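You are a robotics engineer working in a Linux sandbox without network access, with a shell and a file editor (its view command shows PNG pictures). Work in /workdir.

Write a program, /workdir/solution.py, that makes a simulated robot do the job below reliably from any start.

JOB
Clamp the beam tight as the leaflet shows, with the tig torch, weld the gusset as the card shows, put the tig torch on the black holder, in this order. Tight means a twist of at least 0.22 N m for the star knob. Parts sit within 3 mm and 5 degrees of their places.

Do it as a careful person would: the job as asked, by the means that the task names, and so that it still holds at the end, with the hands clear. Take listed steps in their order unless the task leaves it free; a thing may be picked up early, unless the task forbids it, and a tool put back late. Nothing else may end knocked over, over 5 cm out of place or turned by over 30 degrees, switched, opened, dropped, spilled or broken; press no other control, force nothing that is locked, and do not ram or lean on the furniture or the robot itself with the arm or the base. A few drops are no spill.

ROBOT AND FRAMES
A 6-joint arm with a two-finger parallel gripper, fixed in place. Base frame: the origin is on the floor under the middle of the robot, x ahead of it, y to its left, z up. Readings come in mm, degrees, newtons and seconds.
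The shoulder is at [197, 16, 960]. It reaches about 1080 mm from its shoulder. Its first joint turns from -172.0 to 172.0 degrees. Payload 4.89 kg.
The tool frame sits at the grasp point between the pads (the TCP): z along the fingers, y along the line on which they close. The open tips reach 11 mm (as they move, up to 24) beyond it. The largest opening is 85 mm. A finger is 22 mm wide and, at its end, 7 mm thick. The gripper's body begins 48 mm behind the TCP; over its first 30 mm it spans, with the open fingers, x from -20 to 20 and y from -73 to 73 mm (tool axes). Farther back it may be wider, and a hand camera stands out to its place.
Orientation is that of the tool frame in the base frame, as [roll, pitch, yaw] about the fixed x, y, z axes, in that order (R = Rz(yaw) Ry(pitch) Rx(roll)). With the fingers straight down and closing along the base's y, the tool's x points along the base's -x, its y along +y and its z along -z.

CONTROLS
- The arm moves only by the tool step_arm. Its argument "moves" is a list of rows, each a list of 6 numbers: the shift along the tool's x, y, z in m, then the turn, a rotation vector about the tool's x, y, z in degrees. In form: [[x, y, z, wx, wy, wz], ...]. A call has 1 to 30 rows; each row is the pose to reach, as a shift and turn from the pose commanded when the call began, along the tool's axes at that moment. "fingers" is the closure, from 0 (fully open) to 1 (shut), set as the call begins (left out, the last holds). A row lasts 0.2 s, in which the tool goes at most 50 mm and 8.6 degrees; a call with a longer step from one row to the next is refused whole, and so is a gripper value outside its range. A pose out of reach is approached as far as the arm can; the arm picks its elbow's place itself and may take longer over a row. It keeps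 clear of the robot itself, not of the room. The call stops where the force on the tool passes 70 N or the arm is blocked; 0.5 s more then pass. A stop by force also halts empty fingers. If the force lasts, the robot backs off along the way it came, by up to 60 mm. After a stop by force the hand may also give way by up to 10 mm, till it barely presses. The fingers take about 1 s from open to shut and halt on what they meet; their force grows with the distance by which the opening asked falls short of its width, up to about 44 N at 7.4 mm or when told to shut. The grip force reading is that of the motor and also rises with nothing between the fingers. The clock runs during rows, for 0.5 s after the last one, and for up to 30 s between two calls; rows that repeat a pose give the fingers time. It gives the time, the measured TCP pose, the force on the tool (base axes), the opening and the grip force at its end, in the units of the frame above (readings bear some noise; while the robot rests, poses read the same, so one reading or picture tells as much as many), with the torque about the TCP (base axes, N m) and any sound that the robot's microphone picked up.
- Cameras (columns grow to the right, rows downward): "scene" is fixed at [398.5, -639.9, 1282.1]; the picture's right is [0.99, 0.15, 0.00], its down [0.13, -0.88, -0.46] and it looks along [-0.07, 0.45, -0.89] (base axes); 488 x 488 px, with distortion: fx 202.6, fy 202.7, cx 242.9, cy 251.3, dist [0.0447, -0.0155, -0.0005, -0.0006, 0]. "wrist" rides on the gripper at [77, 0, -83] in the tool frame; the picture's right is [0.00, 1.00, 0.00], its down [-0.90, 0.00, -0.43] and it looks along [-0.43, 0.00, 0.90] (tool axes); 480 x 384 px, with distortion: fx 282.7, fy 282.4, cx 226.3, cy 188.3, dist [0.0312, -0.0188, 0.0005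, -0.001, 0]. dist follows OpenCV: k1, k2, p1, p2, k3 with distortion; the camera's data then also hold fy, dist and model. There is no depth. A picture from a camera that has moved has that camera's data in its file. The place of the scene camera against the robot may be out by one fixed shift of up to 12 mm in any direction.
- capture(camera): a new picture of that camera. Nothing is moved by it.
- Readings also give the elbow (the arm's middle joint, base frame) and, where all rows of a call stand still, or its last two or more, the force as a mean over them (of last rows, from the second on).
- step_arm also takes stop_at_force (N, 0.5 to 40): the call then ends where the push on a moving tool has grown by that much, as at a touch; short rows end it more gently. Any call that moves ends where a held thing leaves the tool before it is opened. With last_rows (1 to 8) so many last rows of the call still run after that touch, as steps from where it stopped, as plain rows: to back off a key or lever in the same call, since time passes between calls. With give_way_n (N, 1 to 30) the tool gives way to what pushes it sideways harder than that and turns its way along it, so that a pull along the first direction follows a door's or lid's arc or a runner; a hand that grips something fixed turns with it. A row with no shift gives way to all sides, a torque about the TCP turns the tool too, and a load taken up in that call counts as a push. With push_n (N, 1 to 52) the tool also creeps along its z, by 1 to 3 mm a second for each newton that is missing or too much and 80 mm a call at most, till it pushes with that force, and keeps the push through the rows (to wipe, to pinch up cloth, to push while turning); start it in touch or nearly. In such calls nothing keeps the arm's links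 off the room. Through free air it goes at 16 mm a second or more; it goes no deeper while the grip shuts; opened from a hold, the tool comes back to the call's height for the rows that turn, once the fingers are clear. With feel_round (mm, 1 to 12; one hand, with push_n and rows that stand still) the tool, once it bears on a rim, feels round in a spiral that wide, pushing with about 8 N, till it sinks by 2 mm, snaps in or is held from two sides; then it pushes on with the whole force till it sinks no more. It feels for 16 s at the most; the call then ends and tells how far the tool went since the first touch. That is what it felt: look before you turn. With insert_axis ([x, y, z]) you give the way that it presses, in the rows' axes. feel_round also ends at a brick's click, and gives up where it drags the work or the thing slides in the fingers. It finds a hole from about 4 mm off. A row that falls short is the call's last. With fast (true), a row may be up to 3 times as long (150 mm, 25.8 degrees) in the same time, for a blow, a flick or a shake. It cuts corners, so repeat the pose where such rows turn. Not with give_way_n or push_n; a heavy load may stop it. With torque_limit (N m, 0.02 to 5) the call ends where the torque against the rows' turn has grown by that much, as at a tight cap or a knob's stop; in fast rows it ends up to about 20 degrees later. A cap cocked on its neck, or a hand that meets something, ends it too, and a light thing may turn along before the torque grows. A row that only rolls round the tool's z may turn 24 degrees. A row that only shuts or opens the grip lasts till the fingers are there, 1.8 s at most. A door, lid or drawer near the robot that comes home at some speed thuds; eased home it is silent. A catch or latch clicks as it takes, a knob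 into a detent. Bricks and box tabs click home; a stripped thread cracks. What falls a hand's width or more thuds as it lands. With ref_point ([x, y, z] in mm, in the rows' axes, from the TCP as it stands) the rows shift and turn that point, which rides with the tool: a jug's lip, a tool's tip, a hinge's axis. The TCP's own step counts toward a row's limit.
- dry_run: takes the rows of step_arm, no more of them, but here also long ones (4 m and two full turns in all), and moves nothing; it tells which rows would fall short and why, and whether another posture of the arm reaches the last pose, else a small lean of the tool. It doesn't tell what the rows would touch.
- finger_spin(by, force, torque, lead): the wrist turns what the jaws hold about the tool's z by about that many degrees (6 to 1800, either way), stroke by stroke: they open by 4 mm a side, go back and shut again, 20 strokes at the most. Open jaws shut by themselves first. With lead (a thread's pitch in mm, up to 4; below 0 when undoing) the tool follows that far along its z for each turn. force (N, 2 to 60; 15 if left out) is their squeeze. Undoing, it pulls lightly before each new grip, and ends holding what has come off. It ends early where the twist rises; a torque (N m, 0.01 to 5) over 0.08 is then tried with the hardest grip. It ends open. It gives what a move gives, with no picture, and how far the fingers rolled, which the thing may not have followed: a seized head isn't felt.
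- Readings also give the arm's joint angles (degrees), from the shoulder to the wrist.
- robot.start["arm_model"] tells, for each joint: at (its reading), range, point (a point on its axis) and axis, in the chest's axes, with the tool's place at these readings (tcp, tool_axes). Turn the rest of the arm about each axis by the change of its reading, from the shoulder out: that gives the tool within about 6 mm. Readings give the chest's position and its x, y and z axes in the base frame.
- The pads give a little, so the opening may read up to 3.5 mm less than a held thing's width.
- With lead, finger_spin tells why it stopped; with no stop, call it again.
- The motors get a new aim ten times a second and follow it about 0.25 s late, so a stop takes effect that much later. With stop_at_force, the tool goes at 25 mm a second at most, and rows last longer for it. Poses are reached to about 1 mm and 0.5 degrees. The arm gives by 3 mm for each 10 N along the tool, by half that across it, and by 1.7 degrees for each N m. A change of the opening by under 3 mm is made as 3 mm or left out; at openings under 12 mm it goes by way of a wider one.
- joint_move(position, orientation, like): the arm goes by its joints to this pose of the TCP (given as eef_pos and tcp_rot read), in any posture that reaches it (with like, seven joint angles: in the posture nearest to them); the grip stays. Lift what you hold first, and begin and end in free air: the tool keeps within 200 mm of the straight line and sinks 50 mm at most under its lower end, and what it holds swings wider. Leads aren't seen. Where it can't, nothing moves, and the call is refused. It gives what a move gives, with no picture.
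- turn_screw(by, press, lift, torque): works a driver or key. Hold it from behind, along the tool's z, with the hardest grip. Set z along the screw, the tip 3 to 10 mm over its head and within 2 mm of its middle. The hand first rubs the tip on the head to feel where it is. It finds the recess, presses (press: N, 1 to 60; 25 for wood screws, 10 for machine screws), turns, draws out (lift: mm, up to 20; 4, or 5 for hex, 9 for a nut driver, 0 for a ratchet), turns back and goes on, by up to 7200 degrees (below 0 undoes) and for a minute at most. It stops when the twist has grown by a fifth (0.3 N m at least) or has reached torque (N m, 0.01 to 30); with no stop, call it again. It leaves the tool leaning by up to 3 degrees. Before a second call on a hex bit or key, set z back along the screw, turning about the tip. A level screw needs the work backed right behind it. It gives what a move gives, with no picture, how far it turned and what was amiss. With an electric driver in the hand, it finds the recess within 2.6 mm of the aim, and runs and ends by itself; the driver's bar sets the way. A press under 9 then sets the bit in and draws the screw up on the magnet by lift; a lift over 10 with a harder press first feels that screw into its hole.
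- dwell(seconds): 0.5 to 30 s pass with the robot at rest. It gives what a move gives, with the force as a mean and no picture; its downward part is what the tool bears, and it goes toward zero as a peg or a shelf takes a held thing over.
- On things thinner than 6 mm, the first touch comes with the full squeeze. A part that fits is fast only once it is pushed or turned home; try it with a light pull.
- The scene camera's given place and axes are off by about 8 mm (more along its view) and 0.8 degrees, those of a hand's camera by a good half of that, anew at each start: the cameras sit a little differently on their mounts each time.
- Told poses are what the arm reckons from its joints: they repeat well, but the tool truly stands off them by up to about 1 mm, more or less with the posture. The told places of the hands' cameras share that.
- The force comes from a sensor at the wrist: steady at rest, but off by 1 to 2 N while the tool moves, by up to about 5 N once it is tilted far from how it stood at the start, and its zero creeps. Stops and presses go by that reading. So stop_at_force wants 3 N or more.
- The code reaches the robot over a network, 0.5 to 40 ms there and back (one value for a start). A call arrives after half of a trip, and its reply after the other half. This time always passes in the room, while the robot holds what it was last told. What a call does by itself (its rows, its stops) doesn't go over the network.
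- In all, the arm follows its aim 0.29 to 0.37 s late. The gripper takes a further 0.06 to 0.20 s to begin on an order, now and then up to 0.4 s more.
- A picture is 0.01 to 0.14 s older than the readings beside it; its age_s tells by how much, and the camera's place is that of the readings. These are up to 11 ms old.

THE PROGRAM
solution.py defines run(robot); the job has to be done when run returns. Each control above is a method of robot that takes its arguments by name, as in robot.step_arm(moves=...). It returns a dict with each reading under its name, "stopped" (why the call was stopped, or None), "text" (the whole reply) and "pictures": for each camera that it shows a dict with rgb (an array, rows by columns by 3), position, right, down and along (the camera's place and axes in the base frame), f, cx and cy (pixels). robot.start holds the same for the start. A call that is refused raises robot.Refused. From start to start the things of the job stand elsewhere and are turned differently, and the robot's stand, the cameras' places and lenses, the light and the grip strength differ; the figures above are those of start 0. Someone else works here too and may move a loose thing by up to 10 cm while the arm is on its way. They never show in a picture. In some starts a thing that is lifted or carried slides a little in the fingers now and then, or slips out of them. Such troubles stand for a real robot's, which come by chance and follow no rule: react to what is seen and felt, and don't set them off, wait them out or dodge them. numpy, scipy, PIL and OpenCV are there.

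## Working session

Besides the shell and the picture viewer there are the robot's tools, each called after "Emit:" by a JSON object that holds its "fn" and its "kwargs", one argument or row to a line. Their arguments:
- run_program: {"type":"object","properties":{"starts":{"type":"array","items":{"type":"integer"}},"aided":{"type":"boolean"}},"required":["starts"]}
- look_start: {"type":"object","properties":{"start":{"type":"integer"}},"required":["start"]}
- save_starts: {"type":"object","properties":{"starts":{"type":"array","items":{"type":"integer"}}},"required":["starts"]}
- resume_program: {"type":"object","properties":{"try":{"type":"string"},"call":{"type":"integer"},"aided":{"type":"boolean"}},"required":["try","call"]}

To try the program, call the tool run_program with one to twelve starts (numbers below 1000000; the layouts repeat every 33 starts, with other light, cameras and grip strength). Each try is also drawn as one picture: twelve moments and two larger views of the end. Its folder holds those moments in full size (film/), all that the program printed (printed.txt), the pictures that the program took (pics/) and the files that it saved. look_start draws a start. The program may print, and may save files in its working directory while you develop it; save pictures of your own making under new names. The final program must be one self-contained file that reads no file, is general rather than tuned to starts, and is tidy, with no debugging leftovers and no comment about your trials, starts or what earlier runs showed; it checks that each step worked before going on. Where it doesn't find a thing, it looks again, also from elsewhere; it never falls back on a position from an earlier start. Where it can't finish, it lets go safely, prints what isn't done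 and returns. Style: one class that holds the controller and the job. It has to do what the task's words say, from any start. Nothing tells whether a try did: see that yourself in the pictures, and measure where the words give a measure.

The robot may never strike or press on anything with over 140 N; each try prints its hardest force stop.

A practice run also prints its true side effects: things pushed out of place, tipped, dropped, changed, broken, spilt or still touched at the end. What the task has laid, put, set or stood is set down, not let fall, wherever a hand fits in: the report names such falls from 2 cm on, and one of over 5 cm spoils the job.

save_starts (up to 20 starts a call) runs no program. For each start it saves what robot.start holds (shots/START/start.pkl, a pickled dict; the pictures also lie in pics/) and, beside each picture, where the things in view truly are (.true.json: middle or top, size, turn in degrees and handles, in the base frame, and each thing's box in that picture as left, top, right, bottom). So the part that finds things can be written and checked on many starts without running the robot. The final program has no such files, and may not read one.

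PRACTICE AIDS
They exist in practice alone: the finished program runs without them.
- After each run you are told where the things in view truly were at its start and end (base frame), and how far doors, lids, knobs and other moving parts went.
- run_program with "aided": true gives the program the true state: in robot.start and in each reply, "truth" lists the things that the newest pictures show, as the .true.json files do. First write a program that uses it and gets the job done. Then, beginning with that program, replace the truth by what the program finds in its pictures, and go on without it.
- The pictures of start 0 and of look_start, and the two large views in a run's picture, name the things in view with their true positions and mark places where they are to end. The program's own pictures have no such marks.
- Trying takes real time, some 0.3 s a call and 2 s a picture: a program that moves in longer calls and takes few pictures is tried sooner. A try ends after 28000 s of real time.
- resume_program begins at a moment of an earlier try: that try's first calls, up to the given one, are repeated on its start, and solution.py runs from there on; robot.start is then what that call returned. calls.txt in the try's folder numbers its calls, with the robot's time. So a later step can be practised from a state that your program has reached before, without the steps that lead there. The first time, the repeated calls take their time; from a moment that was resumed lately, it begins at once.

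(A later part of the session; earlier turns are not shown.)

```bash
cd /workdir && sed -n 1,380p src/d_job.py
```

```text
# -------------------------------------------------------------------------------------- the job

CAMERA = np.array([77.0, 0.0, -83.0])
SIGHT = unit([-0.25, 0.0, 0.97])
HOVER = 42.0
SEARCH_AREA = (-262, 215, -500, 590)
PROBES = [(0, 0)] + [radius * way for radius, count in ((1.6, 4), (3.2, 8)) for way in circle(1, count)]
TIGHT, PITCH = 0.36, 1.25
SEAM_X, SEAM_Z, SEAM_ENDS = -16.0, 25.0, (-45.5, 46.5)
SEAM_MARKS = np.arange(-42.0, 43.0, 2.0)
ARC_GAP, WELD_STEP = 3.2, 1.25


def torch_at(y, height, inset=0.0):
    """The torch's pose with its tip over a point of the seam, or inset from it toward the gusset."""
    return shift(*(SEAM_X + inset, y, SEAM_Z + height) - TORCH_HEAD[:3, 3])


INSPECTION = torch_at(52, 45, -35)


class WeldJob:
    """Holds the arm's state and what is known of the bench, and does the job."""

    def __init__(self, robot):
        self.robot, self.reply = robot, robot.start
        self.frame = np.eye(4)
        self.aim = self.tool()
        self.opening = FULL_OPENING
        self.mounts, self.correction, self.margin, self.grey = [], np.eye(4), 20, np.ones(3)
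        self.fixed, self.loose, self.seated, self.load = [], [], [], None
        self.setbacks = []

    # ---- moving

    def tool(self):
        pose = shift(*self.reply["eef_pos"])
        pose[:3, :3] = Rotation.from_euler("xyz", self.reply["tcp_rot"], degrees=True).as_matrix()
        return inv(self.frame) @ pose

    def joints(self, pose):
        return joints_for(self.frame @ pose)

    def send(self, poses, **options):
        """Goes through the poses, one a row, and tells whether it got to the last."""
        for first in range(0, len(poses), 30):
            batch = poses[first:first + 30]
            rows = [(twist(inv(self.aim) @ p) * [0.001, 0.001, 0.001, 1, 1, 1]).tolist() for p in batch]
            self.reply = self.robot.step_arm(moves=rows, **options)
            if self.reply["stopped"] or "out of reach" in self.reply["text"]:
                self.aim = self.tool()
                return False
            self.aim = mean_pose([batch[-1], self.tool()])
        return True

    def glide(self, goal, step=20.0):
        """Moves straight to a pose, by about step mm a row."""
        return self.send(line(self.aim, goal, step))

    def rise(self, height, step=15.0):
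        return self.glide(shift(z=height) @ self.aim if self.load else withdrawn(self.aim, height), step)

    def feel(self, goal, step, force):
        """Moves straight to a pose till the tool meets something, and tells whether it got there."""
        start = self.aim
        if self.send(line(start, goal, step), stop_at_force=force):
            return True
        if "row's line" in self.reply["text"]:
            way = twist(inv(start) @ goal)
            share = twist(inv(start) @ self.tool())[:3] @ way[:3] / (way[:3] @ way[:3])
            self.aim = start @ untwist(share * way)
        return False

    def fingers(self, opening):
        """Opens the fingers that far; 0 shuts them on what is between them."""
        aim = self.aim
        if self.send([aim], fingers=float(np.clip(1 - opening / FULL_OPENING, 0, 1))):
            self.aim = aim
        self.opening = opening or self.reply["width"]

    def things(self, but=None):
        return [t for t in self.loose + self.seated if t is not but]

    def obstacles(self, but=None):
        return self.fixed + [t.body for t in self.things(but)]

    def room(self, tool, opening, shapes):
        """How much room hand and arm have in a pose; below 0 where it is blocked or out of reach."""
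        q = self.joints(tool)
        if q is None:
            return -99.0
        if not shapes:
            return 30.0
        balls, lowest = apply(inv(self.frame), posture(q)[1]), apply(tool, hand_points(round(opening)))[:, 2].min()
        if q[0] < LEAST_PAN or lowest < BENCH + 1.4 or balls[:, 2].min() < BENCH + 70:
            return -1.0
        return min(hand_clearance(tool, opening, shapes), clearance(balls, shapes, ARM_RADIUS))

    def headroom(self, tool, opening, shapes):
        """How much room hand and arm have on the way down to a pose."""
        return min(*(self.room(withdrawn(tool, z), opening, shapes) for z in (20, HOVER)),
                   *(hand_clearance(shift(z=z) @ withdrawn(tool, HOVER), opening, shapes) for z in (28, 58)))

    def carried_points(self):
        return apply(self.load.hold, self.load.kind.shape.samples[::3, :3]) if self.load else np.zeros((0, 3))

    def raised(self, pose, level):
        """The pose lifted till hand and load are above a level, and drawn in as far as reach needs."""
        lowest = apply(pose, np.vstack([hand_points(round(self.opening)), self.carried_points()]))[:, 2].min()
        pose = shift(z=max(level - lowest, 0)) @ pose
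        inward = turn(z=self.radial(pose[:3, 3]))[:3, 0] * -10
        return next((p for p in (shift(*inward * k) @ pose for k in range(12)) if self.joints(p) is not None), None)

    def swing(self, start, goal):
        """The poses on the way from one pose to another as the joints turn evenly."""
        first, last = self.joints(start), self.joints(goal)
        pace = 28 if self.load else 44
        count = int(max(np.abs(last - first).max() / 8, apart(start, goal)[0] / pace)) + 1
        while True:
            poses = [inv(self.frame) @ posture(q)[0] for q in np.linspace(first, last, count + 1)]
            if all((apart(a, b) < (pace, 8)).all() for a, b in zip(poses, poses[1:])):
                return poses
            count += 1 + count // 8

    def route(self, goal, least=0):
        """The lowest way to a pose that keeps clear of everything: up, across and down. None if there is none."""
        shapes, carried = self.obstacles(), self.carried_points()

        def free(poses, margin):
            return all(self.room(p, self.opening, shapes) > margin and clearance(apply(p, carried), shapes) > margin for p in poses)

        for level in (20, 42, 60, 80, 110, 140, 190, 260, 330):
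            start, end = self.raised(self.aim, level), self.raised(goal, level)
            if level < least or start is None or end is None:
                continue
            across, down = self.swing(start, end), line(end, goal, 20)
            if free(across + [mean_pose(pair) for pair in zip(across, across[1:])], 10) and free(down, 0):
                return line(self.aim, start, 20) + across[1:] + down + [goal]
        return None

    def travel(self, goal, opening=None):
        """Goes to a pose, and tells whether it got there with what it holds.

        The fingers narrow before the way and widen after it. After a stop the arm tries a higher way, gently.
        """
        if opening is not None and opening < self.opening:
            self.fingers(opening)
        for least, options in ((0, {}), (140, {"stop_at_force": 15})):
            poses = self.route(goal, least)
            if poses is None:
                break
            arrived = self.send(poses, **options)
            if self.dropped():
                return False
            if arrived:
                if opening is not None and opening > self.opening:
                    self.fingers(opening)
                return True
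            self.rise(25)
        if self.load:
            raise RuntimeError(f"there is no free way for the {self.load.kind.name}")
        return False

    # ---- looking

    def look(self):
        picture = self.robot.capture(camera="wrist")["pictures"]["wrist"]
        told = shift(*picture["position"])
        told[:3, :3] = Rotation.from_matrix(np.array([picture[k] for k in ("right", "down", "along")]).T).as_matrix()
        told = inv(self.frame) @ told
        self.mounts.append(inv(self.tool()) @ told)
        image = straightened(picture)
        view = Record(image=image, edges=image, f=picture["f"], centre=np.array([picture["cx"], picture["cy"]]),
                      pose=told @ self.correction, tool=told @ inv(mean_pose(self.mounts[:40])), opening=self.reply["width"])
        view.free = free_mask(view, self.margin)
        return view

    def radial(self, point):
        """The heading that points from the shoulder to a point."""
        out = np.asarray(point) - apply(inv(self.frame), SHOULDER)
        return np.degrees(np.arctan2(out[1], out[0]))

    def viewpoint(self, point, distance, heading=None, lean=10):
        """A free pose from which the camera sees a point, as near to the heading and lean as can be."""
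        heading = self.radial(point) if heading is None else heading
        options = [(abs(tip) + abs(off) / 2 + more / 3, distance + more, heading + off, lean + tip)
                   for tip in range(-70, 31, 10) for off in (0, -30, 30, -60, 60, -90, 90, -135, 135, 180)
                   for more in (0, 50, 110, 200)]
        shapes = self.obstacles()
        for _, away, toward, slant in sorted(options):
            pose = hand(*point, toward, slant) @ shift(*(-away * SIGHT - CAMERA))
            if -52 < slant < 45 and self.joints(shift(z=30) @ pose) is not None and self.room(pose, FULL_OPENING, shapes) > 20:
                return pose
        return None

    def look_at(self, *targets):
        """Takes a picture of each target (point, distance, heading, lean) that can be seen."""
        poses = [self.viewpoint(*target) for target in targets]
        return [self.look() for pose in poses if pose is not None and self.travel(pose, FULL_OPENING)]

    def find_jig(self):
        bearing = self.radial(self.aim[:3, 3])
        for radius, heading in product((720, 560, 880), sorted((0, -25, 25, -50, 50), key=lambda h: abs(h - bearing))):
            point = apply(flat(SHOULDER[0], 0, 760, heading), (radius, 0, 0))
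            for needed, distance in ((3, 420), (6, 380)):
                found = [jig_from_spots(ring_spots(view, point), view.pose[:3, 3])
                         for view in self.look_at((point, distance, heading))]
                jig, count = found[0] if found else (None, 0)
                if count >= 5:
                    yield jig
                if count < needed:
                    break
                point, heading = jig[:3, 3], yaw_of(jig)

    def move_frame(self, pose):
        self.frame, self.aim = self.frame @ pose, inv(pose) @ self.aim

    def calibrate(self):
        """Makes the jig the frame of all poses, and finds how the camera sits on its mount."""
        for jig in self.find_jig():
            self.move_frame(jig)
            self.fixed = FIXTURES + SURROUNDINGS + [placed(TORCH, TORCH_HOME)]
            views = self.look_at(*(((x, y, 0), *rest) for x, y, *rest in (
                (-10, 140, 300, -90, 0), (-35, 145, 165, -90, 0), (-35, 145, 165, 0, 0), (-10, 140, 215, 0, 25),
                (-35, 145, 165, 90, 0), (-10, 0, 330, 90, -10), (-35, -145, 165, 90, 0), (-35, -145, 165, 0, 0),
                (-10, -140, 215, 0, -25), (-35, -145, 165, -90, 0))))
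            found = calibrated(views)
            if found and found.error < 0.6:
                self.move_frame(found.jig)
                self.correction, self.margin = found.mount, 4
                self.fixed, self.loose = FIXTURES + SURROUNDINGS, [thing(TORCHES, TORCH_HOME)]
                for view in views:
                    view.pose, view.tool = inv(found.jig) @ view.pose @ found.mount, inv(found.jig) @ view.tool
                    view.free = free_mask(view, self.margin)
                return views
            self.move_frame(inv(jig))
            self.fixed = []
        raise RuntimeError("the jig wasn't found")

    def missing(self):
        """The kinds of the parts whose whereabouts aren't known, one entry for each part."""
        return [k for k in (*KIT, TORCHES) for _ in range(len(k.places) - sum(t.kind is k for t in self.things()))]

    def scan(self, area, rows, columns, distance, slant=0):
        """Takes pictures all over an area of the bench."""
        xs, ys = (lo + (np.arange(n) + 0.5) / n * (hi - lo) for lo, hi, n in zip(area[::2], area[1::2], (rows, columns)))
        points = [(x, y, BENCH) for k, x in enumerate(xs) for y in ys[::-1 if k % 2 else 1]]
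        return self.look_at(*((p, distance, self.radial(p) + slant, 10 - abs(slant) / 3) for p in points))

    def survey(self, views=(), upset=False):
        """Looks over the whole bench for the missing parts; again and from elsewhere if some stay missing."""
        views = list(views)
        for columns, distance, slant, anywhere in ((7, 300, 0, upset), (8, 230, 50, upset), (6, 260, -50, True)):
            views += self.scan(SEARCH_AREA, 3, columns, distance, slant)
            self.grey = bench_grey(views)
            self.loose += find_parts(views, SEARCH_AREA, self.missing(), self.things(), self.grey, anywhere)
            if not self.missing():
                return

    def close_views(self, part, count):
        """Takes count pictures of a part from near by: of both ends of a long one, and low into the ends of a rib."""
        middle = middle_of(part)
        if part.kind.long:
            across = self.radial(middle) + wrap(yaw_of(part.pose) - self.radial(middle), 180)
            return self.look_at(*((apply(part.pose, (0, y, 12)), 185, across + side, 0) for y in (-140, 140) for side in (-45, 45)))
        sides = [(self.radial(middle) + side, lean) for side, lean in ((-70, -12), (70, -12), (0, -20), (0, 35))[:count]]
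        if part.kind is RIBS and part.upset:
            along = yaw_of(part.pose @ turn(z=90))
            sides = [(along, -40), (along + 90, -25), (along + 180, -40), (along - 90, -25)]
        return self.look_at(*((middle, 165, heading, lean) for heading, lean in sides))

    def search(self, of_kind, point, radius, anywhere, views=()):
        """Looks round a point for one part that isn't accounted for."""
        spots = np.add.outer(point[:2], (-radius, radius))
        area = np.clip(spots.ravel(), np.repeat(SEARCH_AREA[::2], 2), np.repeat(SEARCH_AREA[1::2], 2))
        if not views:
            wide = np.clip(area + of_kind.reach / 2 * np.array([-1, 1, -1, 1]), -500, (215, 215, 590, 590))
            views = self.scan(wide, 2, 2 + of_kind.long, 260)
        found = find_parts(views, area, [of_kind], self.things(), self.grey, anywhere)
        self.loose += found
        return found[0] if found else None

    def forget(self, part):
        self.loose = [t for t in self.loose if t is not part]

    def locate(self, part):
        """Measures a loose part from near by, and if it is gone looks for it round about. Gives it as found, or None."""
        of_kind, middle, doubtful = part.kind, middle_of(part), part.upset or fallen(part.pose)
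        views = self.close_views(part, 4 if doubtful else 2)
        self.forget(part)
        if doubtful:
            found = self.search(of_kind, middle, 25, part.upset, views)
        else:
            fit = refined(views, of_kind, part.pose, self.obstacles(), self.grey)
            found = thing(of_kind, fit.pose) if fit.sure and fit.support > 0.45 else None
            self.loose += [found] if found else []
        near_by = found is not None
        found = found or self.search(of_kind, middle, 125, part.upset)
        if found:
            found.measured = part.measured + 1 if np.linalg.norm(middle_of(found) - middle) < 4 else int(near_by and not doubtful)
        return found

    # ---- planning

    def fit_cost(self, tool, width, gaps, part, shapes):
        """How tight it is for the hand to come down round a part, and the opening for it; None if it can't."""
        if any(self.joints(shift(z=z) @ tool) is None for z in (-4, 0, 50)):
            return None
        options = []
        for gap in gaps:
            opening = min(max(width + 2 * gap, 14), FULL_OPENING)
            room = self.room(tool, opening, shapes)
            if room < -gaps[0]:
                break
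            if room > 1.2 and hand_clearance(tool, opening, [part]) > 1.2:
                room = min(room, self.headroom(tool, opening, shapes))
                if room > 1.2:
                    options.append((0.6 * max(4.5 - room, 0) + 0.25 * (gaps[0] - gap), opening))
            if options and options[-1][0] < 0.01:
                break
        setbacks = sum((apart(tool, pose) < (20, 15)).all() for pose in self.setbacks)
        return min(((cost + 2 * setbacks, opening) for cost, opening in options), default=None)

    def taking(self, part, grip, shapes):
        """How tight it is to take a part with a grip, and the opening for it; None if it can't be done."""
        if not hasattr(grip, "taking"):
            skew = np.radians(abs(grip.skew))
            width = grip.width / np.cos(skew) + 22 * np.tan(skew)
            grip.taking = self.fit_cost(grip.tool, width, (7, 4.5, 2.5), part.body, shapes)
            if grip.skew and grip.taking and overlap(thing(part.kind, grip.tool @ grip.hold), shapes) > 0:
                grip.taking = None
        return grip.taking

    def plan(self, part, options, places, shapes, most_tilt=60):
        """The best of the grips that takes a part to one of the places, or None."""
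        best, known = None, {}
        for grip in options:
            if best and grip.cost + 0.4 >= best.cost:
                break
            ends = [(place, place @ inv(grip.hold)) for place in places]
            ends = [(place, tool) for place, tool in ends if tool[2, 2] < 0 and tilt(tool) < most_tilt]
            if not ends or not self.taking(part, grip, shapes):
                continue
            roll = self.joints(grip.tool)[5]
            for place, tool in ends:
                q = self.joints(tool)
                if q is None:
                    continue
                cost = grip.cost + grip.taking[0] + (tilt(tool) / 30) ** 2 + (abs(roll) + abs(q[5]) + abs(q[5] - roll)) / 900
                if best and cost >= best.cost:
                    continue
                key = tool.round(1).tobytes()
                if key not in known:
                    known[key] = self.fit_cost(tool, grip.width, (4, 2.5), placed(part.kind.shape, place), shapes)
                if known[key] and (not best or cost + known[key][0] < best.cost):
                    best = Record(part=part, grip=grip, opening=grip.taking[1], place=place, release=known[key][1],
                                  cost=cost + known[key][0], parking=False)
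        return best

    def plan_seating(self, part, place, shapes, most_grips=None):
        return self.plan(part, islice(grips(part), most_grips), [place @ t for t in part.kind.turns], shapes,
                         3 if part.kind is KNOBS else 60)

    def free_spots(self, part, rest):
        """The poses in which a part could be laid on the open bench, the handiest first."""
        shapes, shoulder, middle = self.obstacles(but=part), apply(inv(self.frame), SHOULDER), middle_of(part)
        spots = level_grid(-210, 160, -460, 560, BENCH, 30).reshape(-1, 3)
        far = np.linalg.norm((spots - shoulder)[:, :2], axis=1)
        effort = np.linalg.norm(spots - middle, axis=1) + 6 * np.maximum(np.abs(far - 660) - 170, 0)
        for spot in spots[np.argsort(effort)]:
            if clearance(spot[None] + 8 * UP, shapes, 20) < 25:
                continue
            for yaw in sorted(range(-180, 180, 30), key=abs):
                laid = thing(part.kind, flat(*spot, yaw) @ rest)
                if edge_room(laid) > 12 and overlap(laid, shapes) < -20:
                    yield laid.pose

    def parkings(self, part, rest, shapes):
```

```bash
cd /workdir && sed -n 380,760p src/d_job.py; cat src/z_main.py
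```

```text
    def parkings(self, part, rest, shapes):
        """The plans that lay a part on the open bench in one way, the handiest first."""
        def suits(grip):
            tool = rest @ inv(grip.hold)
            return (tool[2, 2] < -0.43 and apply(tool, hand_points(grip.width + 5))[:, 2].min() > 1.5
                    and self.taking(part, grip, shapes))

        skews = (0,) if part.kind is PINS and not fallen(part.pose) or part.kind.long else (0, -15, 15, -30, 30)
        options = list(islice(filter(suits, grips(part, skews, 2.5)), 20))
        for place in islice(self.free_spots(part, rest), 150) if options else ():
            plan = self.plan(part, options, [place], shapes, 65)
            if plan:
                plan.parking = True
                yield plan

    def plan_righting(self, part, shapes):
        """A plan that lays a fallen part down nearer to upright, or None."""
        return next((plan for rest in landings(part)[:-1] for plan in self.parkings(part, rest, shapes)), None)

    def plan_parking(self, part, target=None):
        """A plan that lays a part on the open bench, from where it can go on to its target, or None."""
        shapes = self.obstacles(but=part)

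        def leads_on(plan):
            laid = thing(part.kind, plan.place)
            return target is None or self.plan_seating(laid, target, shapes) or self.plan_righting(laid, shapes)

        return self.plan_righting(part, shapes) or next(filter(leads_on, self.parkings(part, landings(part)[-1], shapes)), None)

    def plan_drag(self, part, target):
        """A plan that slides a part under the shut fingertips to where it is easy to take, or None."""
        if part.kind in (PINS, TORCHES) or fallen(part.pose):
            return None
        shapes, best = self.obstacles(but=part), None
        top = np.r_[middle_of(part)[:2], np.vstack(part.body.corners)[:, 2].max()]
        tools = [hand(*top, yaw_of(part.pose) + heading, lean) @ shift(11 * np.sign(lean), 0, -tip_depth(0))
                 for lean in (0, 10, -10, 20, -20, 30, -30, 40, -40) for heading in range(0, 360, 30)]
        rooms = [min(self.room(t, 0, shapes), self.headroom(t, 0, shapes)) for t in tools]
        tools = sorted(((tilt(t) / 30) ** 2 + 0.6 * max(8 - room, 0), k, t) for k, (t, room) in enumerate(zip(tools, rooms)) if room > 3)
        ways = [turn(z=a)[:3, 1] for a in (yaw_of(part.pose), yaw_of(part.pose) + 180, *range(0, 360 * (not part.kind.long), 30))]
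        brink = min(12, edge_room(part) - 0.5)
        for distance in range(20, 201, 20):
            moves = [(way, thing(part.kind, shift(*way * distance) @ part.pose)) for way in ways]
            moves = [(way, moved) for way, moved in moves if edge_room(moved) > brink and overlap(moved, shapes) < -2]
            ways, effort = [way for way, _ in moves], 2.5 + distance / 100
            if not tools or best and best.cost < effort + tools[0][0] + 0.5:
                break
            for way, moved in moves:
                onward = self.plan_seating(moved, target, shapes, 30)
                for tightness, _, tool in tools[:12] if onward else ():
                    cost, end = effort + tightness + onward.cost, shift(*way * distance) @ tool
                    if (not best or cost < best.cost) and self.headroom(end, 0, shapes) > 3 and all(
                            self.room(p, 0, shapes) > 3 for p in line(tool, end, 10)):
                        best = Record(part=part, grip=None, start=tool, end=end, place=moved.pose, cost=cost)
        return best

    def next_move(self, of_kind, place):
        """A plan that seats a part of this kind or, where that is tight or can't be done, one that eases it."""
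        parts = sorted((t for t in self.loose if t.kind is of_kind),
                       key=lambda t: (fallen(t.pose), not t.measured, apart(t.pose, place)[0]))
        plans = []
        for plan in filter(None, (self.plan_seating(part, place, self.obstacles(but=part)) for part in parts)):
            plans.append(plan)
            if plan.cost < 1.5 or plan.part.measured:
                break
        if not plans:
            plans += islice(filter(None, (self.plan_parking(part, place) for part in parts)), 1)
        if not plans or min(p.cost for p in plans) > 4.5 and not of_kind.long:
            plans += islice(filter(None, (self.plan_drag(part, place) for part in parts)), 1)
        if not plans:
            neighbours = [t for part in parts for t in self.loose
                          if t.kind not in (of_kind, TORCHES) and overlap(part, [t.body]) > -25]
            plans += islice(filter(None, map(self.plan_parking, neighbours)), 1)
        return min(plans, key=lambda p: p.cost, default=None)

    # ---- handling

    def dropped(self):
        """Tells whether the load has left the fingers, and if so finds it again."""
        if not self.load or abs(self.reply["width"] - self.load.width) < 5 and "left the tool" not in self.reply["text"]:
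            return False
        of_kind, pose, self.load = self.load.kind, self.tool() @ self.load.hold, None
        print(f"The {of_kind.name} slipped out of the fingers.")
        self.opening = self.reply["width"]
        self.rise(HOVER)
        below = shift(z=BENCH + 12 - apply(pose, of_kind.middle)[2]) @ pose
        self.loose.append(thing(TORCHES, TORCH_HOME) if of_kind is TORCHES else thing(of_kind, below, upset=True))
        if not self.locate(self.loose[-1]):
            self.survey(upset=True)
        return True

    def take(self, plan):
        """Takes a part up, after a last look at it. If that fails, it is located anew."""
        part, grip = plan.part, plan.grip
        if not self.travel(withdrawn(grip.tool, HOVER), plan.opening):
            self.setbacks.append(grip.tool)
            return False
        fit = self.sight(part, leeway(part.kind, part.pose))
        distance, angle = apart(fit.pose, part.pose)
        still_there = fit.sure and distance < 3.5 and angle * part.kind.reach < 250
        if still_there or part.measured > 1:
            tool = fit.pose @ inv(part.pose) @ grip.tool if still_there and not (part.kind.long or fallen(part.pose)) else grip.tool
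            self.glide(withdrawn(tool, HOVER - 12))
            self.feel(tool, 4, 7)
            if apart(self.tool(), tool)[0] < 3:
                self.fingers(0)
                if abs(self.reply["width"] - grip.width) < 3:
                    x, _, z = (inv(self.tool()) @ tool)[:3, 3]
                    self.load = Record(kind=part.kind, hold=shift(x, 0, z) @ grip.hold, width=self.reply["width"])
                    self.load.marks = None if part.kind.long else landmarks(self.look(), part.kind.shape, self.load.hold)
                    self.forget(part)
                    self.rise(32, 8)
                    return not self.dropped()
                self.fingers(plan.opening)
            self.setbacks.append(tool)
            self.rise(HOVER)
        self.locate(part)
        return False

    def drag(self, plan):
        """Presses on a part with the shut fingertips, slides it along the bench and locates it anew."""
        part = plan.part
        if self.travel(shift(z=HOVER) @ plan.start, 0):
            self.glide(shift(z=10) @ plan.start)
            self.feel(shift(z=-4) @ plan.start, 2, 4)
            if abs((self.tool() - plan.start)[2, 3]) < 2.5:
                self.send(line(self.aim, shift(*(plan.end - plan.start)[:3, 3]) @ self.aim, 4), push_n=9, stop_at_force=20)
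                self.forget(part)
                part = thing(part.kind, shift(*(self.tool() - plan.start)[:2, 3]) @ part.pose, part.upset)
                self.loose.append(part)
            self.rise(HOVER)
        self.locate(part)

    def sight(self, part, spread):
        """Fits a part to one new picture."""
        view = self.look()
        view = dimmed(view) if part.kind is PINS and fallen(part.pose) else view
        return examine([view], part.kind, part.pose, spread, self.obstacles(but=part), self.grey)

    def slid(self):
        """Looks whether the load has slid between the pads, and if so allows for it."""
        load = self.load
        slide = slide_in_hand(self.look(), load.marks) if load.marks else None
        if slide is not None:
            load.hold, load.marks.hold = slide @ load.hold, slide @ load.marks.hold
        return slide is not None

    def over(self, place, height):
        """The tool's pose that holds the load at a height above a place."""
        return shift(z=height) @ place @ inv(self.load.hold)

    def height(self, place):
        return (self.tool() @ self.load.hold)[2, 3] - place[2, 3]

    def lower(self, place, enough):
        """Lowers the load till it bears, giving way to the sides; tells whether it got near enough to its place."""
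        goal = self.over(place, -4)
        for _ in range(5):
            before = self.height(place)
            self.feel(goal, 1.5, 6)
            if self.height(place) < enough or self.height(place) > before - 0.6:
                break
            goal = shift(z=-4 - self.height(place)) @ self.tool()
        return self.height(place) < enough

    def release(self, plan):
        """Lets go of the load and draws the hand up."""
        part = thing(self.load.kind, plan.place, plan.parking and plan.part.upset)
        self.load = None
        self.fingers(max(plan.release, self.reply["width"]))
        self.rise(HOVER, 8)
        return part

    def put(self, plan):
        """Brings the load to its place and sets it down. Gives the part, or None if it was lost on the way."""
        of_kind, place = self.load.kind, plan.place
        entry = 4 if plan.parking and of_kind is not TORCHES else of_kind.entry
        if not self.travel(self.over(place, entry + 12)):
            return None
        self.slid()
        enough = 12 if plan.parking or of_kind is KNOBS else min(entry / 2, 4)
        for x, y in PROBES:
            self.glide(self.over(shift(x, y) @ place, entry + 3), 8)
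            down = self.lower(shift(x, y) @ place, enough)
            if self.dropped():
                return None
            if down or of_kind is PINS and self.height(place) < 8:
                break
            self.rise(entry + 3 - self.height(place), 8)
        else:
            if not plan.parking:
                self.setbacks.append(self.over(place, 0))
                return self.put_aside()
            self.lower(place, enough)
        plan.parking = plan.parking or of_kind is KNOBS and not self.tighten(place)
        return self.release(plan)

    def put_aside(self):
        """Lays the load on the open bench; the torch goes back on its holder."""
        part = thing(self.load.kind, self.tool() @ self.load.hold, upset=self.load.kind is not TORCHES)
        grip = Record(tool=self.tool(), hold=self.load.hold, width=self.load.width, cost=0, taking=(0, self.opening))
        spots = chain(*(islice(self.free_spots(part, rest), 200) for rest in landings(part)[::-1]))
        for place in TORCHES.places if part.kind is TORCHES else spots:
            plan = self.plan(part, [grip], [place], self.obstacles(), 65)
            if plan:
                plan.parking = True
                part = self.put(plan)
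                self.loose += [part] if part else []
                return None
        raise RuntimeError(f"there is no room to lay the {part.kind.name} down")

    def tighten(self, place):
        """Runs the held knob down its stud till the twist says that it is tight, and tells whether it did."""
        self.send([self.aim] * 3, push_n=15, feel_round=4)
        upright = self.over(place, self.height(place))
        for _ in range(4):
            self.reply = self.robot.finger_spin(by=1080, force=25, torque=TIGHT, lead=PITCH)
            self.aim = self.tool()
            if "rose to the torque" in (self.reply["stopped"] or ""):
                return True
            drop = self.reply.get("fingers rolled", 0) / 360 * PITCH
            upright = shift(z=-drop) @ about(place[:3, 3], turn(z=yaw_of(self.aim) - yaw_of(upright))) @ upright
            self.glide(upright)
        return False

    def sits(self, part):
        """Looks whether a part that was just let go sits in its place."""
        if part.kind is KNOBS:
            view = self.look()
            fit = max((examine([view], KNOBS, shift(z=z) @ part.pose @ turn(z=yaw), [0.4, 0.4, 2, 0, 0, 10], self.fixed, self.grey)
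                       for z in (0, 3, 6) for yaw in (0, 20, 40)), key=lambda f: f.support)
            return fit.support > 0.35 and fit.pose[2, 3] < part.pose[2, 3] + 2
        fit = self.sight(part, leeway(part.kind, part.pose))
        if fit.support < 0.45 or (apart(fit.pose, part.pose) > (2.2, 3)).any():
            fit = refined(self.close_views(part, 4), part.kind, part.pose, self.obstacles(), self.grey)
        return fit.support > 0.42 and (apart(fit.pose, part.pose) < (2.6, 4)).all()

    def install(self, of_kind, place):
        """Brings one part of a kind to a place in the jig."""
        for _ in range(30):
            if not any(t.kind is of_kind for t in self.loose):
                self.survey(upset=True)
            plan = self.next_move(of_kind, place)
            if plan is None:
                raise RuntimeError(f"no {of_kind.name} is to be had")
            if not plan.part.measured and (plan.part.kind.long or plan.part.upset or fallen(plan.part.pose) or plan.cost > 1.5):
                self.locate(plan.part)
                continue
            if plan.grip is None:
                self.drag(plan)
                continue
            part = self.put(plan) if self.take(plan) else None
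            if part and not plan.parking and self.sits(part):
                self.seated.append(part)
                return
            if part:
                part.upset = part.upset or not plan.parking
                self.loose.append(part)
                self.locate(part)
        raise RuntimeError(f"the {of_kind.name} wouldn't go into its place")

    # ---- the job

    def clamp(self):
        """Builds the beam in the leaflet's order, the places farthest from the arm first."""
        shoulder = inv(self.frame) @ shift(*SHOULDER)
        for of_kind in KIT:
            for place in sorted(of_kind.places, key=lambda p: -apart(p, shoulder)[0]):
                self.install(of_kind, place)

    def plan_welding(self, torch):
        """A grip on the torch with which the arm reaches the whole seam and the holder, camera toward the head if it can."""
        stations = [torch_at(SEAM_ENDS[0], 0), torch_at(SEAM_ENDS[1], 0), INSPECTION]
        for options in ([g for g in grips(torch) if g.hold[0, 1] > 0.9], grips(torch)):
            options = [g for g in options if all(self.joints(p @ inv(g.hold)) is not None for p in stations)]
            plan = self.plan(torch, options, [TORCH_HOME], self.obstacles(but=torch))
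            if plan:
                return plan
        raise RuntimeError("the tig torch can't be taken")

    def seam_brightness(self):
        """How bright the seam is at each of its marks, against the steel beside it."""
        view = self.look()
        strips = [[(SEAM_X + x, y, SEAM_Z) for y in SEAM_MARKS] for x in (-1, 0, 1, -9, 7)]
        light = sample(view.image, project(view, strips)).mean(2)
        return light[:3].mean(0) / light[3:].mean(0)

    def touch(self, y, inset):
        """Lowers the tip onto the gusset's edge by small steps. Gives the height at which it bears, or None."""
        forces = []
        for height in (16, 13, 10, 8, 6, *range(4, -7, -1)):
            self.send([self.over(torch_at(y, height, inset), 0)] * 4)
            forces.append(self.reply.get("mean force", self.reply["wrist_force"])[2])
            if forces[-1] > np.median(forces) + 1.1:
                return self.height(torch_at(y, 0))
        return None

    def run_bead(self, first, last, attempt):
        """Touches the seam, lifts the tip, leads it from first to last and lifts it away.

        Tells whether it did. A torch that seems to have slid in the fingers is at first not used.
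        """
        y, inset, wary = min(first + 2.5 + attempt, last - 4), 2 + attempt / 4, attempt < 2
        if not self.travel(self.over(torch_at(y, 16, inset), 0)) or self.slid() and wary:
            return False
        level = self.touch(y, inset)
        rows = []
        if level is not None and not (wary and abs(level) > 3):
            lifted, start, end = (self.over(torch_at(at, level + ARC_GAP), 0) for at in (y - 1, first, last))
            rows = [lifted] + line(lifted, start, WELD_STEP) + line(start, end, WELD_STEP) + [end]
        away = rows[-1] if rows else self.aim
        self.send(rows + [shift(z=15) @ away, shift(z=30) @ away])
        return not self.dropped() and bool(rows)

    def take_torch(self):
        for _ in range(8):
            if TORCHES in self.missing():
                self.survey(upset=True)
            torch = next((t for t in self.loose if t.kind is TORCHES), None)
            if torch is None:
                break
            if not torch.measured:
                self.locate(torch)
            else:
                plan = self.plan_welding(torch)
                if self.take(plan):
                    return plan
        raise RuntimeError("the tig torch couldn't be taken")

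    def weld(self):
        """Welds the seam, and goes again over any stretch that a picture shows to be bare."""
        plan, before, attempt = None, None, 0
        for _ in range(14):
            plan = plan if self.load else self.take_torch()
            if not self.travel(self.over(INSPECTION, 0)):
                continue
            brightness = self.seam_brightness()
            before = brightness if before is None else before
            bare = SEAM_MARKS[brightness < before + 0.15]
            if not len(bare):
                return plan
            if attempt == 6:
                break
            if not self.run_bead(max(bare[0] - 6, SEAM_ENDS[0]), min(bare[-1] + 6, SEAM_ENDS[1]), attempt) and self.load:
                self.put_aside()
            attempt += 1
        raise RuntimeError("the seam couldn't be welded")

    def put_torch_back(self, plan):
        torch = self.put(plan)
        if torch and self.sits(torch):
            self.seated.append(torch)
        else:
            self.loose += [torch] if torch else []
            self.install(TORCHES, TORCH_HOME)

    def let_go(self):
        """Lays down what is held, and lifts the hand clear."""
        if self.load:
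            self.put_aside()
        self.fingers(FULL_OPENING)
        self.rise(90)

    def run(self):
        steps = ["clamping the beam", "welding the gusset", "putting the tig torch on its holder"]
        try:
            self.survey(self.calibrate())
            self.clamp()
            steps.pop(0)
            plan = self.weld()
            steps.pop(0)
            self.put_torch_back(plan)
            print("The beam is clamped, the gusset is welded and the tig torch is on its holder.")
        except (RuntimeError, self.robot.Refused) as trouble:
            print(f"Stopped because {trouble}. Not done: {', '.join(steps)}.")
        self.let_go()


def run(robot):
    WeldJob(robot).run()
```

```bash
cd /workdir && cat tf.py st.py par.sh t9.py ed.py res.py; cat src/x4.py src/x5.py; cat src/dev.py
```

```text
# offline test of the anywhere finder on logged locates: tf.py run:call[:n] ...
from st import *
import sys,re
TN={'locating pin':PINS,'short square tube':TUBES,'flat bar':BARS,'channel rib':RIBS,'gusset':GUSSETS,'clamp strap':STRAPS,'star knob':KNOBS,'tig torch':TORCHES}
G=find_parts.__globals__
_L={}
def case(run,call):
    if run not in _L: _L[run]=pickle.load(open(f'runs/{run}/log.pkl','rb'))
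    L=_L[run]; E=[e for e in L if e['call']<=call and e['tag'].startswith('loc')]
    last=E[-1]; E=[e for e in E if e['part'] is last['part']]
    k=KINDS[last['part'][0]]; P=last['part'][1]
    known=[thing(KINDS[n],p) for n,p in E[0]['things'] if not(n==k.name and np.allclose(p,P,atol=1e-6))]
    tr={}
    for e in E:
        for t in e['truth'] or ():
            if TN.get(t['name']) is k and 'centre' in t:
                c=apply(inv(e['frame']),t['centre'])
                if not any(u.kind is k and np.linalg.norm(middle_of(u)-c)<12 for u in known): tr[tuple(c.round(-1))]=(c.round(),t['tilt'])
    return E,k,P,known,list(tr.values())
def test(run,call,verbose=0,mode='wide'):
    E,k,P,known,tr=case(run,call); V=[view_of(e) for e in E]
    grey=job(run).grey; m=apply(P,k.middle); r=125
    if mode=='close': V=V[:4]; r=25
    elif len(V)>4 and mode=='wide': V=V[4:]
    area=np.clip(np.add.outer(m[:2],(-r,r)).ravel(),np.repeat(SEARCH_AREA[::2],2),np.repeat(SEARCH_AREA[1::2],2))
    out=[]; G['DEBUG']=lambda *a:out.append(a)
    t0=time.time(); f=find_parts(V,area,[k],known,grey,True)
    best=[a for a in out if a[-1]][:1]
    print(run[4:],call,mode,len(V),k.name,'true',[(c.tolist(),t) for c,t in tr],'found',[(middle_of(x).round().tolist(),round(np.degrees(np.arccos(np.clip(x.pose[2,2],-1,1))))) for x in f],best[0][5] if best else '',f'{time.time()-t0:.0f}s',flush=True)
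    for a in out[:verbose]: print('   ',*a[2:])
    return V,f
if __name__=='__main__':
    for a in sys.argv[2:]:
        r,c,mode=(a.split(':')+['wide'])[:3]; test(r,int(c),int(sys.argv[1]),mode)
from lg import *
import time
np.set_printoptions(suppress=True,precision=1,linewidth=200)
KINDS={k.name:k for k in KIT+(TORCHES,)}
def pz(p): return np.r_[p[:3,3],yaw_of(p),tilt(p)]
def job(run,call=None):
    S=pickle.load(open(f'runs/{run}/states.pkl','rb')); d=S[call or max(S)]
    s=WeldJob(Record(start=dict(eef_pos=[0,0,0],tcp_rot=[180,0,0])))
    for k in('frame','aim','opening','mounts','correction','grey'): setattr(s,k,d[k])
    s.loose,s.seated=([thing(KINDS[n],p) for n,p in d[k]] for k in('loose','seated')); s.margin=4; s.fixed=FIXTURES+SURROUNDINGS
    return s
#!/bin/bash
(python3 $1 2 31 0 10 11 13 17 > /tmp/a.txt 2>&1 &  python3 $1 20 21 24 30 34 36 37 > /tmp/b.txt 2>&1; wait; cat /tmp/a.txt /tmp/b.txt)
from t7 import *
find_parts.__globals__['DEBUG']=print if len(sys.argv)==2 else None
out={}
for s in map(int,sys.argv[1:]):
    V=views_of(s,('cal','survey')); T=uniq(truth_of(s)); t0=time.time(); grey=bench_grey(V)
    F=find_parts(V,area,[k for k in KIT for _ in k.places],[thing(TORCHES,TORCH_HOME)],grey)
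    o=[]
    for t in F:
        c=apply(t.pose,t.kind.middle); d=min([(c-u['p'] for u in T if u['name'] in NAMES and NAMES[u['name']][0] is t.kind)][0],key=np.linalg.norm)
        o.append(f'{t.kind.name[:3]} {np.linalg.norm(d):.1f}'+(f'/t{tilt(t.pose):.0f}' if tilt(t.pose)>1.5 else ''))
    print(s,len(F),' '.join(o),round(time.time()-t0),flush=True)
    pickle.dump([(t.kind.name,t.pose) for t in F],open(f'v/found{s}.pkl','wb'))
def edit(p,*pairs):
    s=open(p).read()
    for pr in pairs:
        if len(pr)==2:
            a,b=pr; assert s.count(a)==1,(a,s.count(a)); s=s.replace(a,b)
        else:
            a,b,n=pr; assert s.count(a)==1,(a,s.count(a)); i=s.index(a); j=s.index(b,i); s=s[:i]+n+s[j:]
    open(p,'w').write(s)
# res.py run call [extra.py]: build dev solution with a restored state
import pickle,sys,subprocess,numpy as np
S=pickle.load(open(f'runs/{sys.argv[1]}/states.pkl','rb'))
print(sorted(S))
d=S[int(sys.argv[2])]
def r(o):
    if isinstance(o,np.ndarray): return 'np.array(%r)'%o.tolist()
    if isinstance(o,dict): return '{'+','.join(f'{k!r}:{r(v)}' for k,v in o.items())+'}'
    if isinstance(o,list): return '['+','.join(map(r,o))+']'
    if isinstance(o,tuple): return '('+','.join(map(r,o))+',)'
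    if isinstance(o,np.floating): return repr(float(o))
    return repr(o)
subprocess.run(['./mk.sh','dev.py']+sys.argv[3:])
s=open('solution.py').read().replace('RESUME=None','RESUME='+r(d)); open('solution.py','w').write(s)

class Chaos(Dev):
    def __init__(s,robot):
        super().__init__(robot); s.rng=np.random.default_rng(int(abs(robot.start['eef_pos'][0]*10+robot.start['eef_pos'][1]*100))+SEED); s.todo={k:list(v) for k,v in PLAN.items()}; s.pending=None
    def install(s,k,place):
        if k.name in SKIP: return
        try: super().install(k,place)
        except RuntimeError as e:
            s.say('GAVE UP',e)
            if s.load: s.put_aside()
            SKIP.append(k.name)
    def weld(s):
        if 'weld' in SKIP: raise RuntimeError('skipped')
        return super().weld()
    def truths(s,k):
        return [(apply(inv(s.frame),t['centre']).round(),t['tilt']) for t in s.truth or () if 'centre' in t and NAMES.get(t['name'],[TORCHES if 'torch' in t['name'] else None])[0] is k and np.linalg.norm(apply(inv(s.frame),t['centre'])-s.near)<140]
    def locate(s,part):
        r=super().locate(part)
        if part.upset or part.kind is TORCHES:
            s.near=middle_of(r or part); s.say('   TRUTH',s.truths(part.kind),'est',middle_of(r).round() if r else None)
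        return r
    def take(s,plan):
        r=super().take(plan); todo=s.todo.get(plan.part.kind.name)
        if not r or not todo or fallen(plan.part.pose): return r
        mode=todo.pop(0); s.say('CHAOS',plan.part.kind.name,mode)
        if mode=='way': s.pending=s.rng.uniform(0.35,0.9); return r
        if mode is None: return r
        if any(mode):
            P=s.aim@s.load.hold; m=apply(P,s.load.kind.middle)
            s.rise(22); s.glide(shift(z=22)@about(m,turn(*P[:3,:3]@np.r_[mode,0]))@shift(z=-22)@s.aim)
        s.send([s.aim]*2,fingers=max(0,1-(s.load.width+30)/85))
        return not s.dropped()
    def travel(s,goal,opening=None):
        if s.load and s.pending:
            poses=s.route(goal); k=int(len(poses)*s.pending); s.pending=None
            s.send(poses[:k]); s.send(poses[k:k+3],fingers=max(0,1-(s.load.width+30)/85))
            return not s.dropped()
        return super().travel(goal,opening)
def run(robot):
    a=Chaos(robot)
    try: a.run()
    except Exception: a.say(traceback.format_exc()); raise
    finally: a.dump()
SEED=0; SKIP=['pin']
PLAN={'square tube':['way'],'flat bar':[(0,0)],'rib':[(0,48),'way'],'gusset':['way'],'strap':['way',(0,48)],'star knob':[(45,0),'way'],'tig torch':[(0,0)]}

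import pickle,time,traceback
np.set_printoptions(suppress=True,linewidth=200,precision=1)
NAMES={'locating pin':(PINS,22.5,0),'short square tube':(TUBES,12.5,90),'flat bar':(BARS,12.5,90),'channel rib':(RIBS,12.5,0),'gusset':(GUSSETS,13,90),'clamp strap':(STRAPS,6,0),'star knob':(KNOBS,12.5,0)}
KINDS={k.name:k for k in KIT+(TORCHES,)}
def pz(p): return np.r_[p[:3,3],yaw_of(p),np.degrees(np.arccos(np.clip(p[2,2],-1,1)))]
class Dev(WeldJob):
    def __init__(s,robot):
        super().__init__(robot); s.log=[]; s.tag=''; s.truth=robot.start.get('truth'); s.ncall=0; s.states={}
        class R:
            def __getattr__(_,k):
                f=getattr(robot,k)
                if not callable(f) or k=='Refused': return f
                def g(**a):
                    o=f(**a); s.ncall+=1
                    if k=='capture': s.truth=o.get('truth'); s.pic=o['pictures'][a['camera']]
                    elif k!='step_arm' or o['stopped'] and "row's line" not in o['text'] or 'push_n' in a or 'heard' in o['text'] or 'sound' in o['text'] or 'reach' in o['text']: s.say('   reply',k,' | '.join(l for l in o['text'].split('\n') if not l.startswith(('chest','elbow','joint','t:','wrist_torque','grip_f'))))
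                    return o
                return g
        s.robot=R(); s.out=open('dev.txt','w')
        g=globals(); ex,rf=examine,refined
        g['DEBUG']=lambda *a:s.say(' .',*a) if s.tag.startswith('loc') and float(a[5].split()[0])>0.3 else None
        def ex2(views,k,pose,*a,**kw):
            f=ex(views,k,pose,*a,**kw); s.fit=(pose,f); return f
        g['examine']=ex2
    def say(s,*a): print(f'[{s.ncall} t={s.reply["t"]:.0f}]',*a,file=s.out,flush=True)
    def fitmsg(s,frame=None):
        p,f=s.fit; d=twist(inv(p)@f.pose); return f'd{d} sup {f.support:.2f} col {f.colour:.2f} seen {f.seen:.0f}'
    def look(s):
        v=super().look()
        s.log.append(dict(tag=s.tag,call=s.ncall,pic=s.pic,pose=v.pose,tool=v.tool,opening=v.opening,frame=s.frame,truth=s.truth,hold=s.load.hold if s.load else None,part=getattr(s,'cur',None),things=[(t.kind.name,t.pose) for t in s.things()]))
        return v
    def checkpoint(s):
        s.states[s.ncall]=dict(frame=s.frame,aim=s.aim,opening=s.opening,mounts=s.mounts[:40],correction=s.correction,grey=s.grey,loose=[(t.kind.name,t.pose) for t in s.loose],seated=[(t.kind.name,t.pose) for t in s.seated])
    def restore(s,d):
        for k in('frame','aim','opening','mounts','correction','grey'): setattr(s,k,d[k])
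        s.loose,s.seated=([thing(KINDS[n],p) for n,p in d[k]] for k in('loose','seated')); s.margin=4; s.fixed=FIXTURES+SURROUNDINGS
    def dump(s): pickle.dump(s.log,open('log.pkl','wb')); pickle.dump(s.states,open('states.pkl','wb'))
    def calibrate(s):
        if RESUME: s.restore(RESUME); return None
        s.tag='cal'; v=super().calibrate(); s.say('cal',twist(s.correction),twist(s.frame)); return v
    def survey(s,views=(),upset=False):
        if views is None: return
        s.tag='survey'; t0=time.time(); super().survey(views,upset); s.say('survey missing',[k.name for k in s.missing()],[(t.kind.name,pz(t.pose)) for t in s.loose if tilt(t.pose)>3],round(time.time()-t0))
    def install(s,k,place):
        if any(t.kind is k and apart(t.pose,place)[0]<3 for t in s.seated): return
        s.checkpoint(); s.say('=====',k.name,place[:2,3]); return super().install(k,place)
    def weld(s):
        s.checkpoint(); s.say('===== weld'); return super().weld()
    def next_move(s,k,place):
        t0=time.time(); p=super().next_move(k,place)
        if p and p.grip is None: s.say('plan PUSH',pz(p.part.pose),pz(p.place),pz(p.start),f'c{p.cost:.1f} {time.time()-t0:.0f}s')
        elif p: s.say('plan','PARK '+str(pz(p.place)) if p.parking else '',p.part.kind.name,pz(p.part.pose),f'c{p.cost:.1f} lean {tilt(p.grip.tool):.0f}/{tilt(p.place@inv(p.grip.hold)):.0f} skew {p.grip.skew} open {p.opening:.0f}/{p.release:.0f} {time.time()-t0:.0f}s')
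        return p
    def locate(s,part):
        s.tag='loc '+part.kind.name; s.cur=(part.kind.name,part.pose); old=list(s.loose); r=super().locate(part)
        new=[t for t in s.loose if not any(t is o for o in old)]
        s.say('locate',part.kind.name,pz(part.pose),'->',f'm{r.measured}' if r and r.measured else 'WIDE','upset' if part.upset else '',[pz(t.pose) for t in new],s.fitmsg()); return r
    def sight(s,part,spread):
        s.cur=(part.kind.name,part.pose); f=super().sight(part,spread); s.say(' ',s.tag,s.fitmsg()); return f
    def take(s,plan):
        s.tag='hover '+plan.part.kind.name; r=super().take(plan)
        s.say('  take',r,s.reply['width'],*(('hold dev',twist(s.load.hold@inv(plan.grip.hold))) if r else ())); return r
    def true_hold(s):
        L=s.load; mid=apply(s.frame@s.tool()@L.hold,L.kind.middle)
        c=[t for t in s.truth or () if 'centre' in t and np.linalg.norm(np.array(t['centre'])-mid)<40 and (NAMES.get(t['name'],[TORCHES if 'torch' in t['name'] else None])[0] is L.kind)]
        return f"true {(s.frame@s.tool())[:3,:3].T@(np.array(c[0]['centre'])-mid)} tilt {c[0]['tilt']}/{tilt(s.tool()@L.hold):.0f}" if c else ''
    def slid(s):
        s.tag='held '+s.load.kind.name; h=s.load.hold
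        if s.load.kind.long: s.look()
        r=super().slid(); s.say('  held',twist(s.load.hold@inv(h)),f'w {s.reply["width"]}',s.true_hold(),'CHANGED' if r else ''); return r
    def fingers(s,o):
        super().fingers(o)
        if o==0 and s.tag.startswith('hover'): s.tag='grasped'+s.tag[5:]
    def rise(s,h,*a):
        if s.load and s.tag.startswith('grasped'):
            if s.load.kind.long: s.look()
            m=s.load.marks; s.say('  grasped',f'sup {m.support:.2f} n {m.seen:.0f}' if m else 'nomarks',f'w {s.reply["width"]}',s.true_hold()); s.tag='lift'
        return super().rise(h,*a)
    def seam_brightness(s):
        s.tag='seam'; b=super().seam_brightness(); s.say('  seam',(b*100).round().astype(int).tolist()); return b
    def touch(s,*a):
        r=super().touch(*a); s.say('  touch',a,r,s.reply.get('mean force'),(s.tool()@s.load.hold@TORCH_HEAD)[:3,3]); return r
    def tighten(s,place):
        r=super().tighten(place); s.say('  TIGHT',r,'h %.1f'%s.height(place)); return r
    def feel(s,goal,step,force):
        r=super().feel(goal,step,force)
        if not r: s.say('   felt at',(s.tool()-goal)[:3,3],'F',s.frame[:3,:3].T@s.reply['wrist_force'],'T',(s.frame[:3,:3].T@s.reply['wrist_torque']*100).round())
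        return r
    def lower(s,place,enough):
        r=super().lower(place,enough); s.say('  lower',r,twist(inv(place)@s.tool()@s.load.hold)); return r
    def sits(s,part):
        s.tag='sits '+part.kind.name; r=super().sits(part)
        if not r or s.log[-1]['call']!=s.ncall or s.opening==85: s.say('  SITS',r,s.fitmsg())
        return r
    def put_torch_back(s,plan):
        super().put_torch_back(plan); s.tag='end'; s.look_at(((-10,0,25),150,0,0),((-10,0,25),260,0,-20))
RESUME=None
def run(robot):
    a=Dev(robot)
    try: a.run()
    except Exception: a.say(traceback.format_exc()); raise
    finally: a.dump()
```

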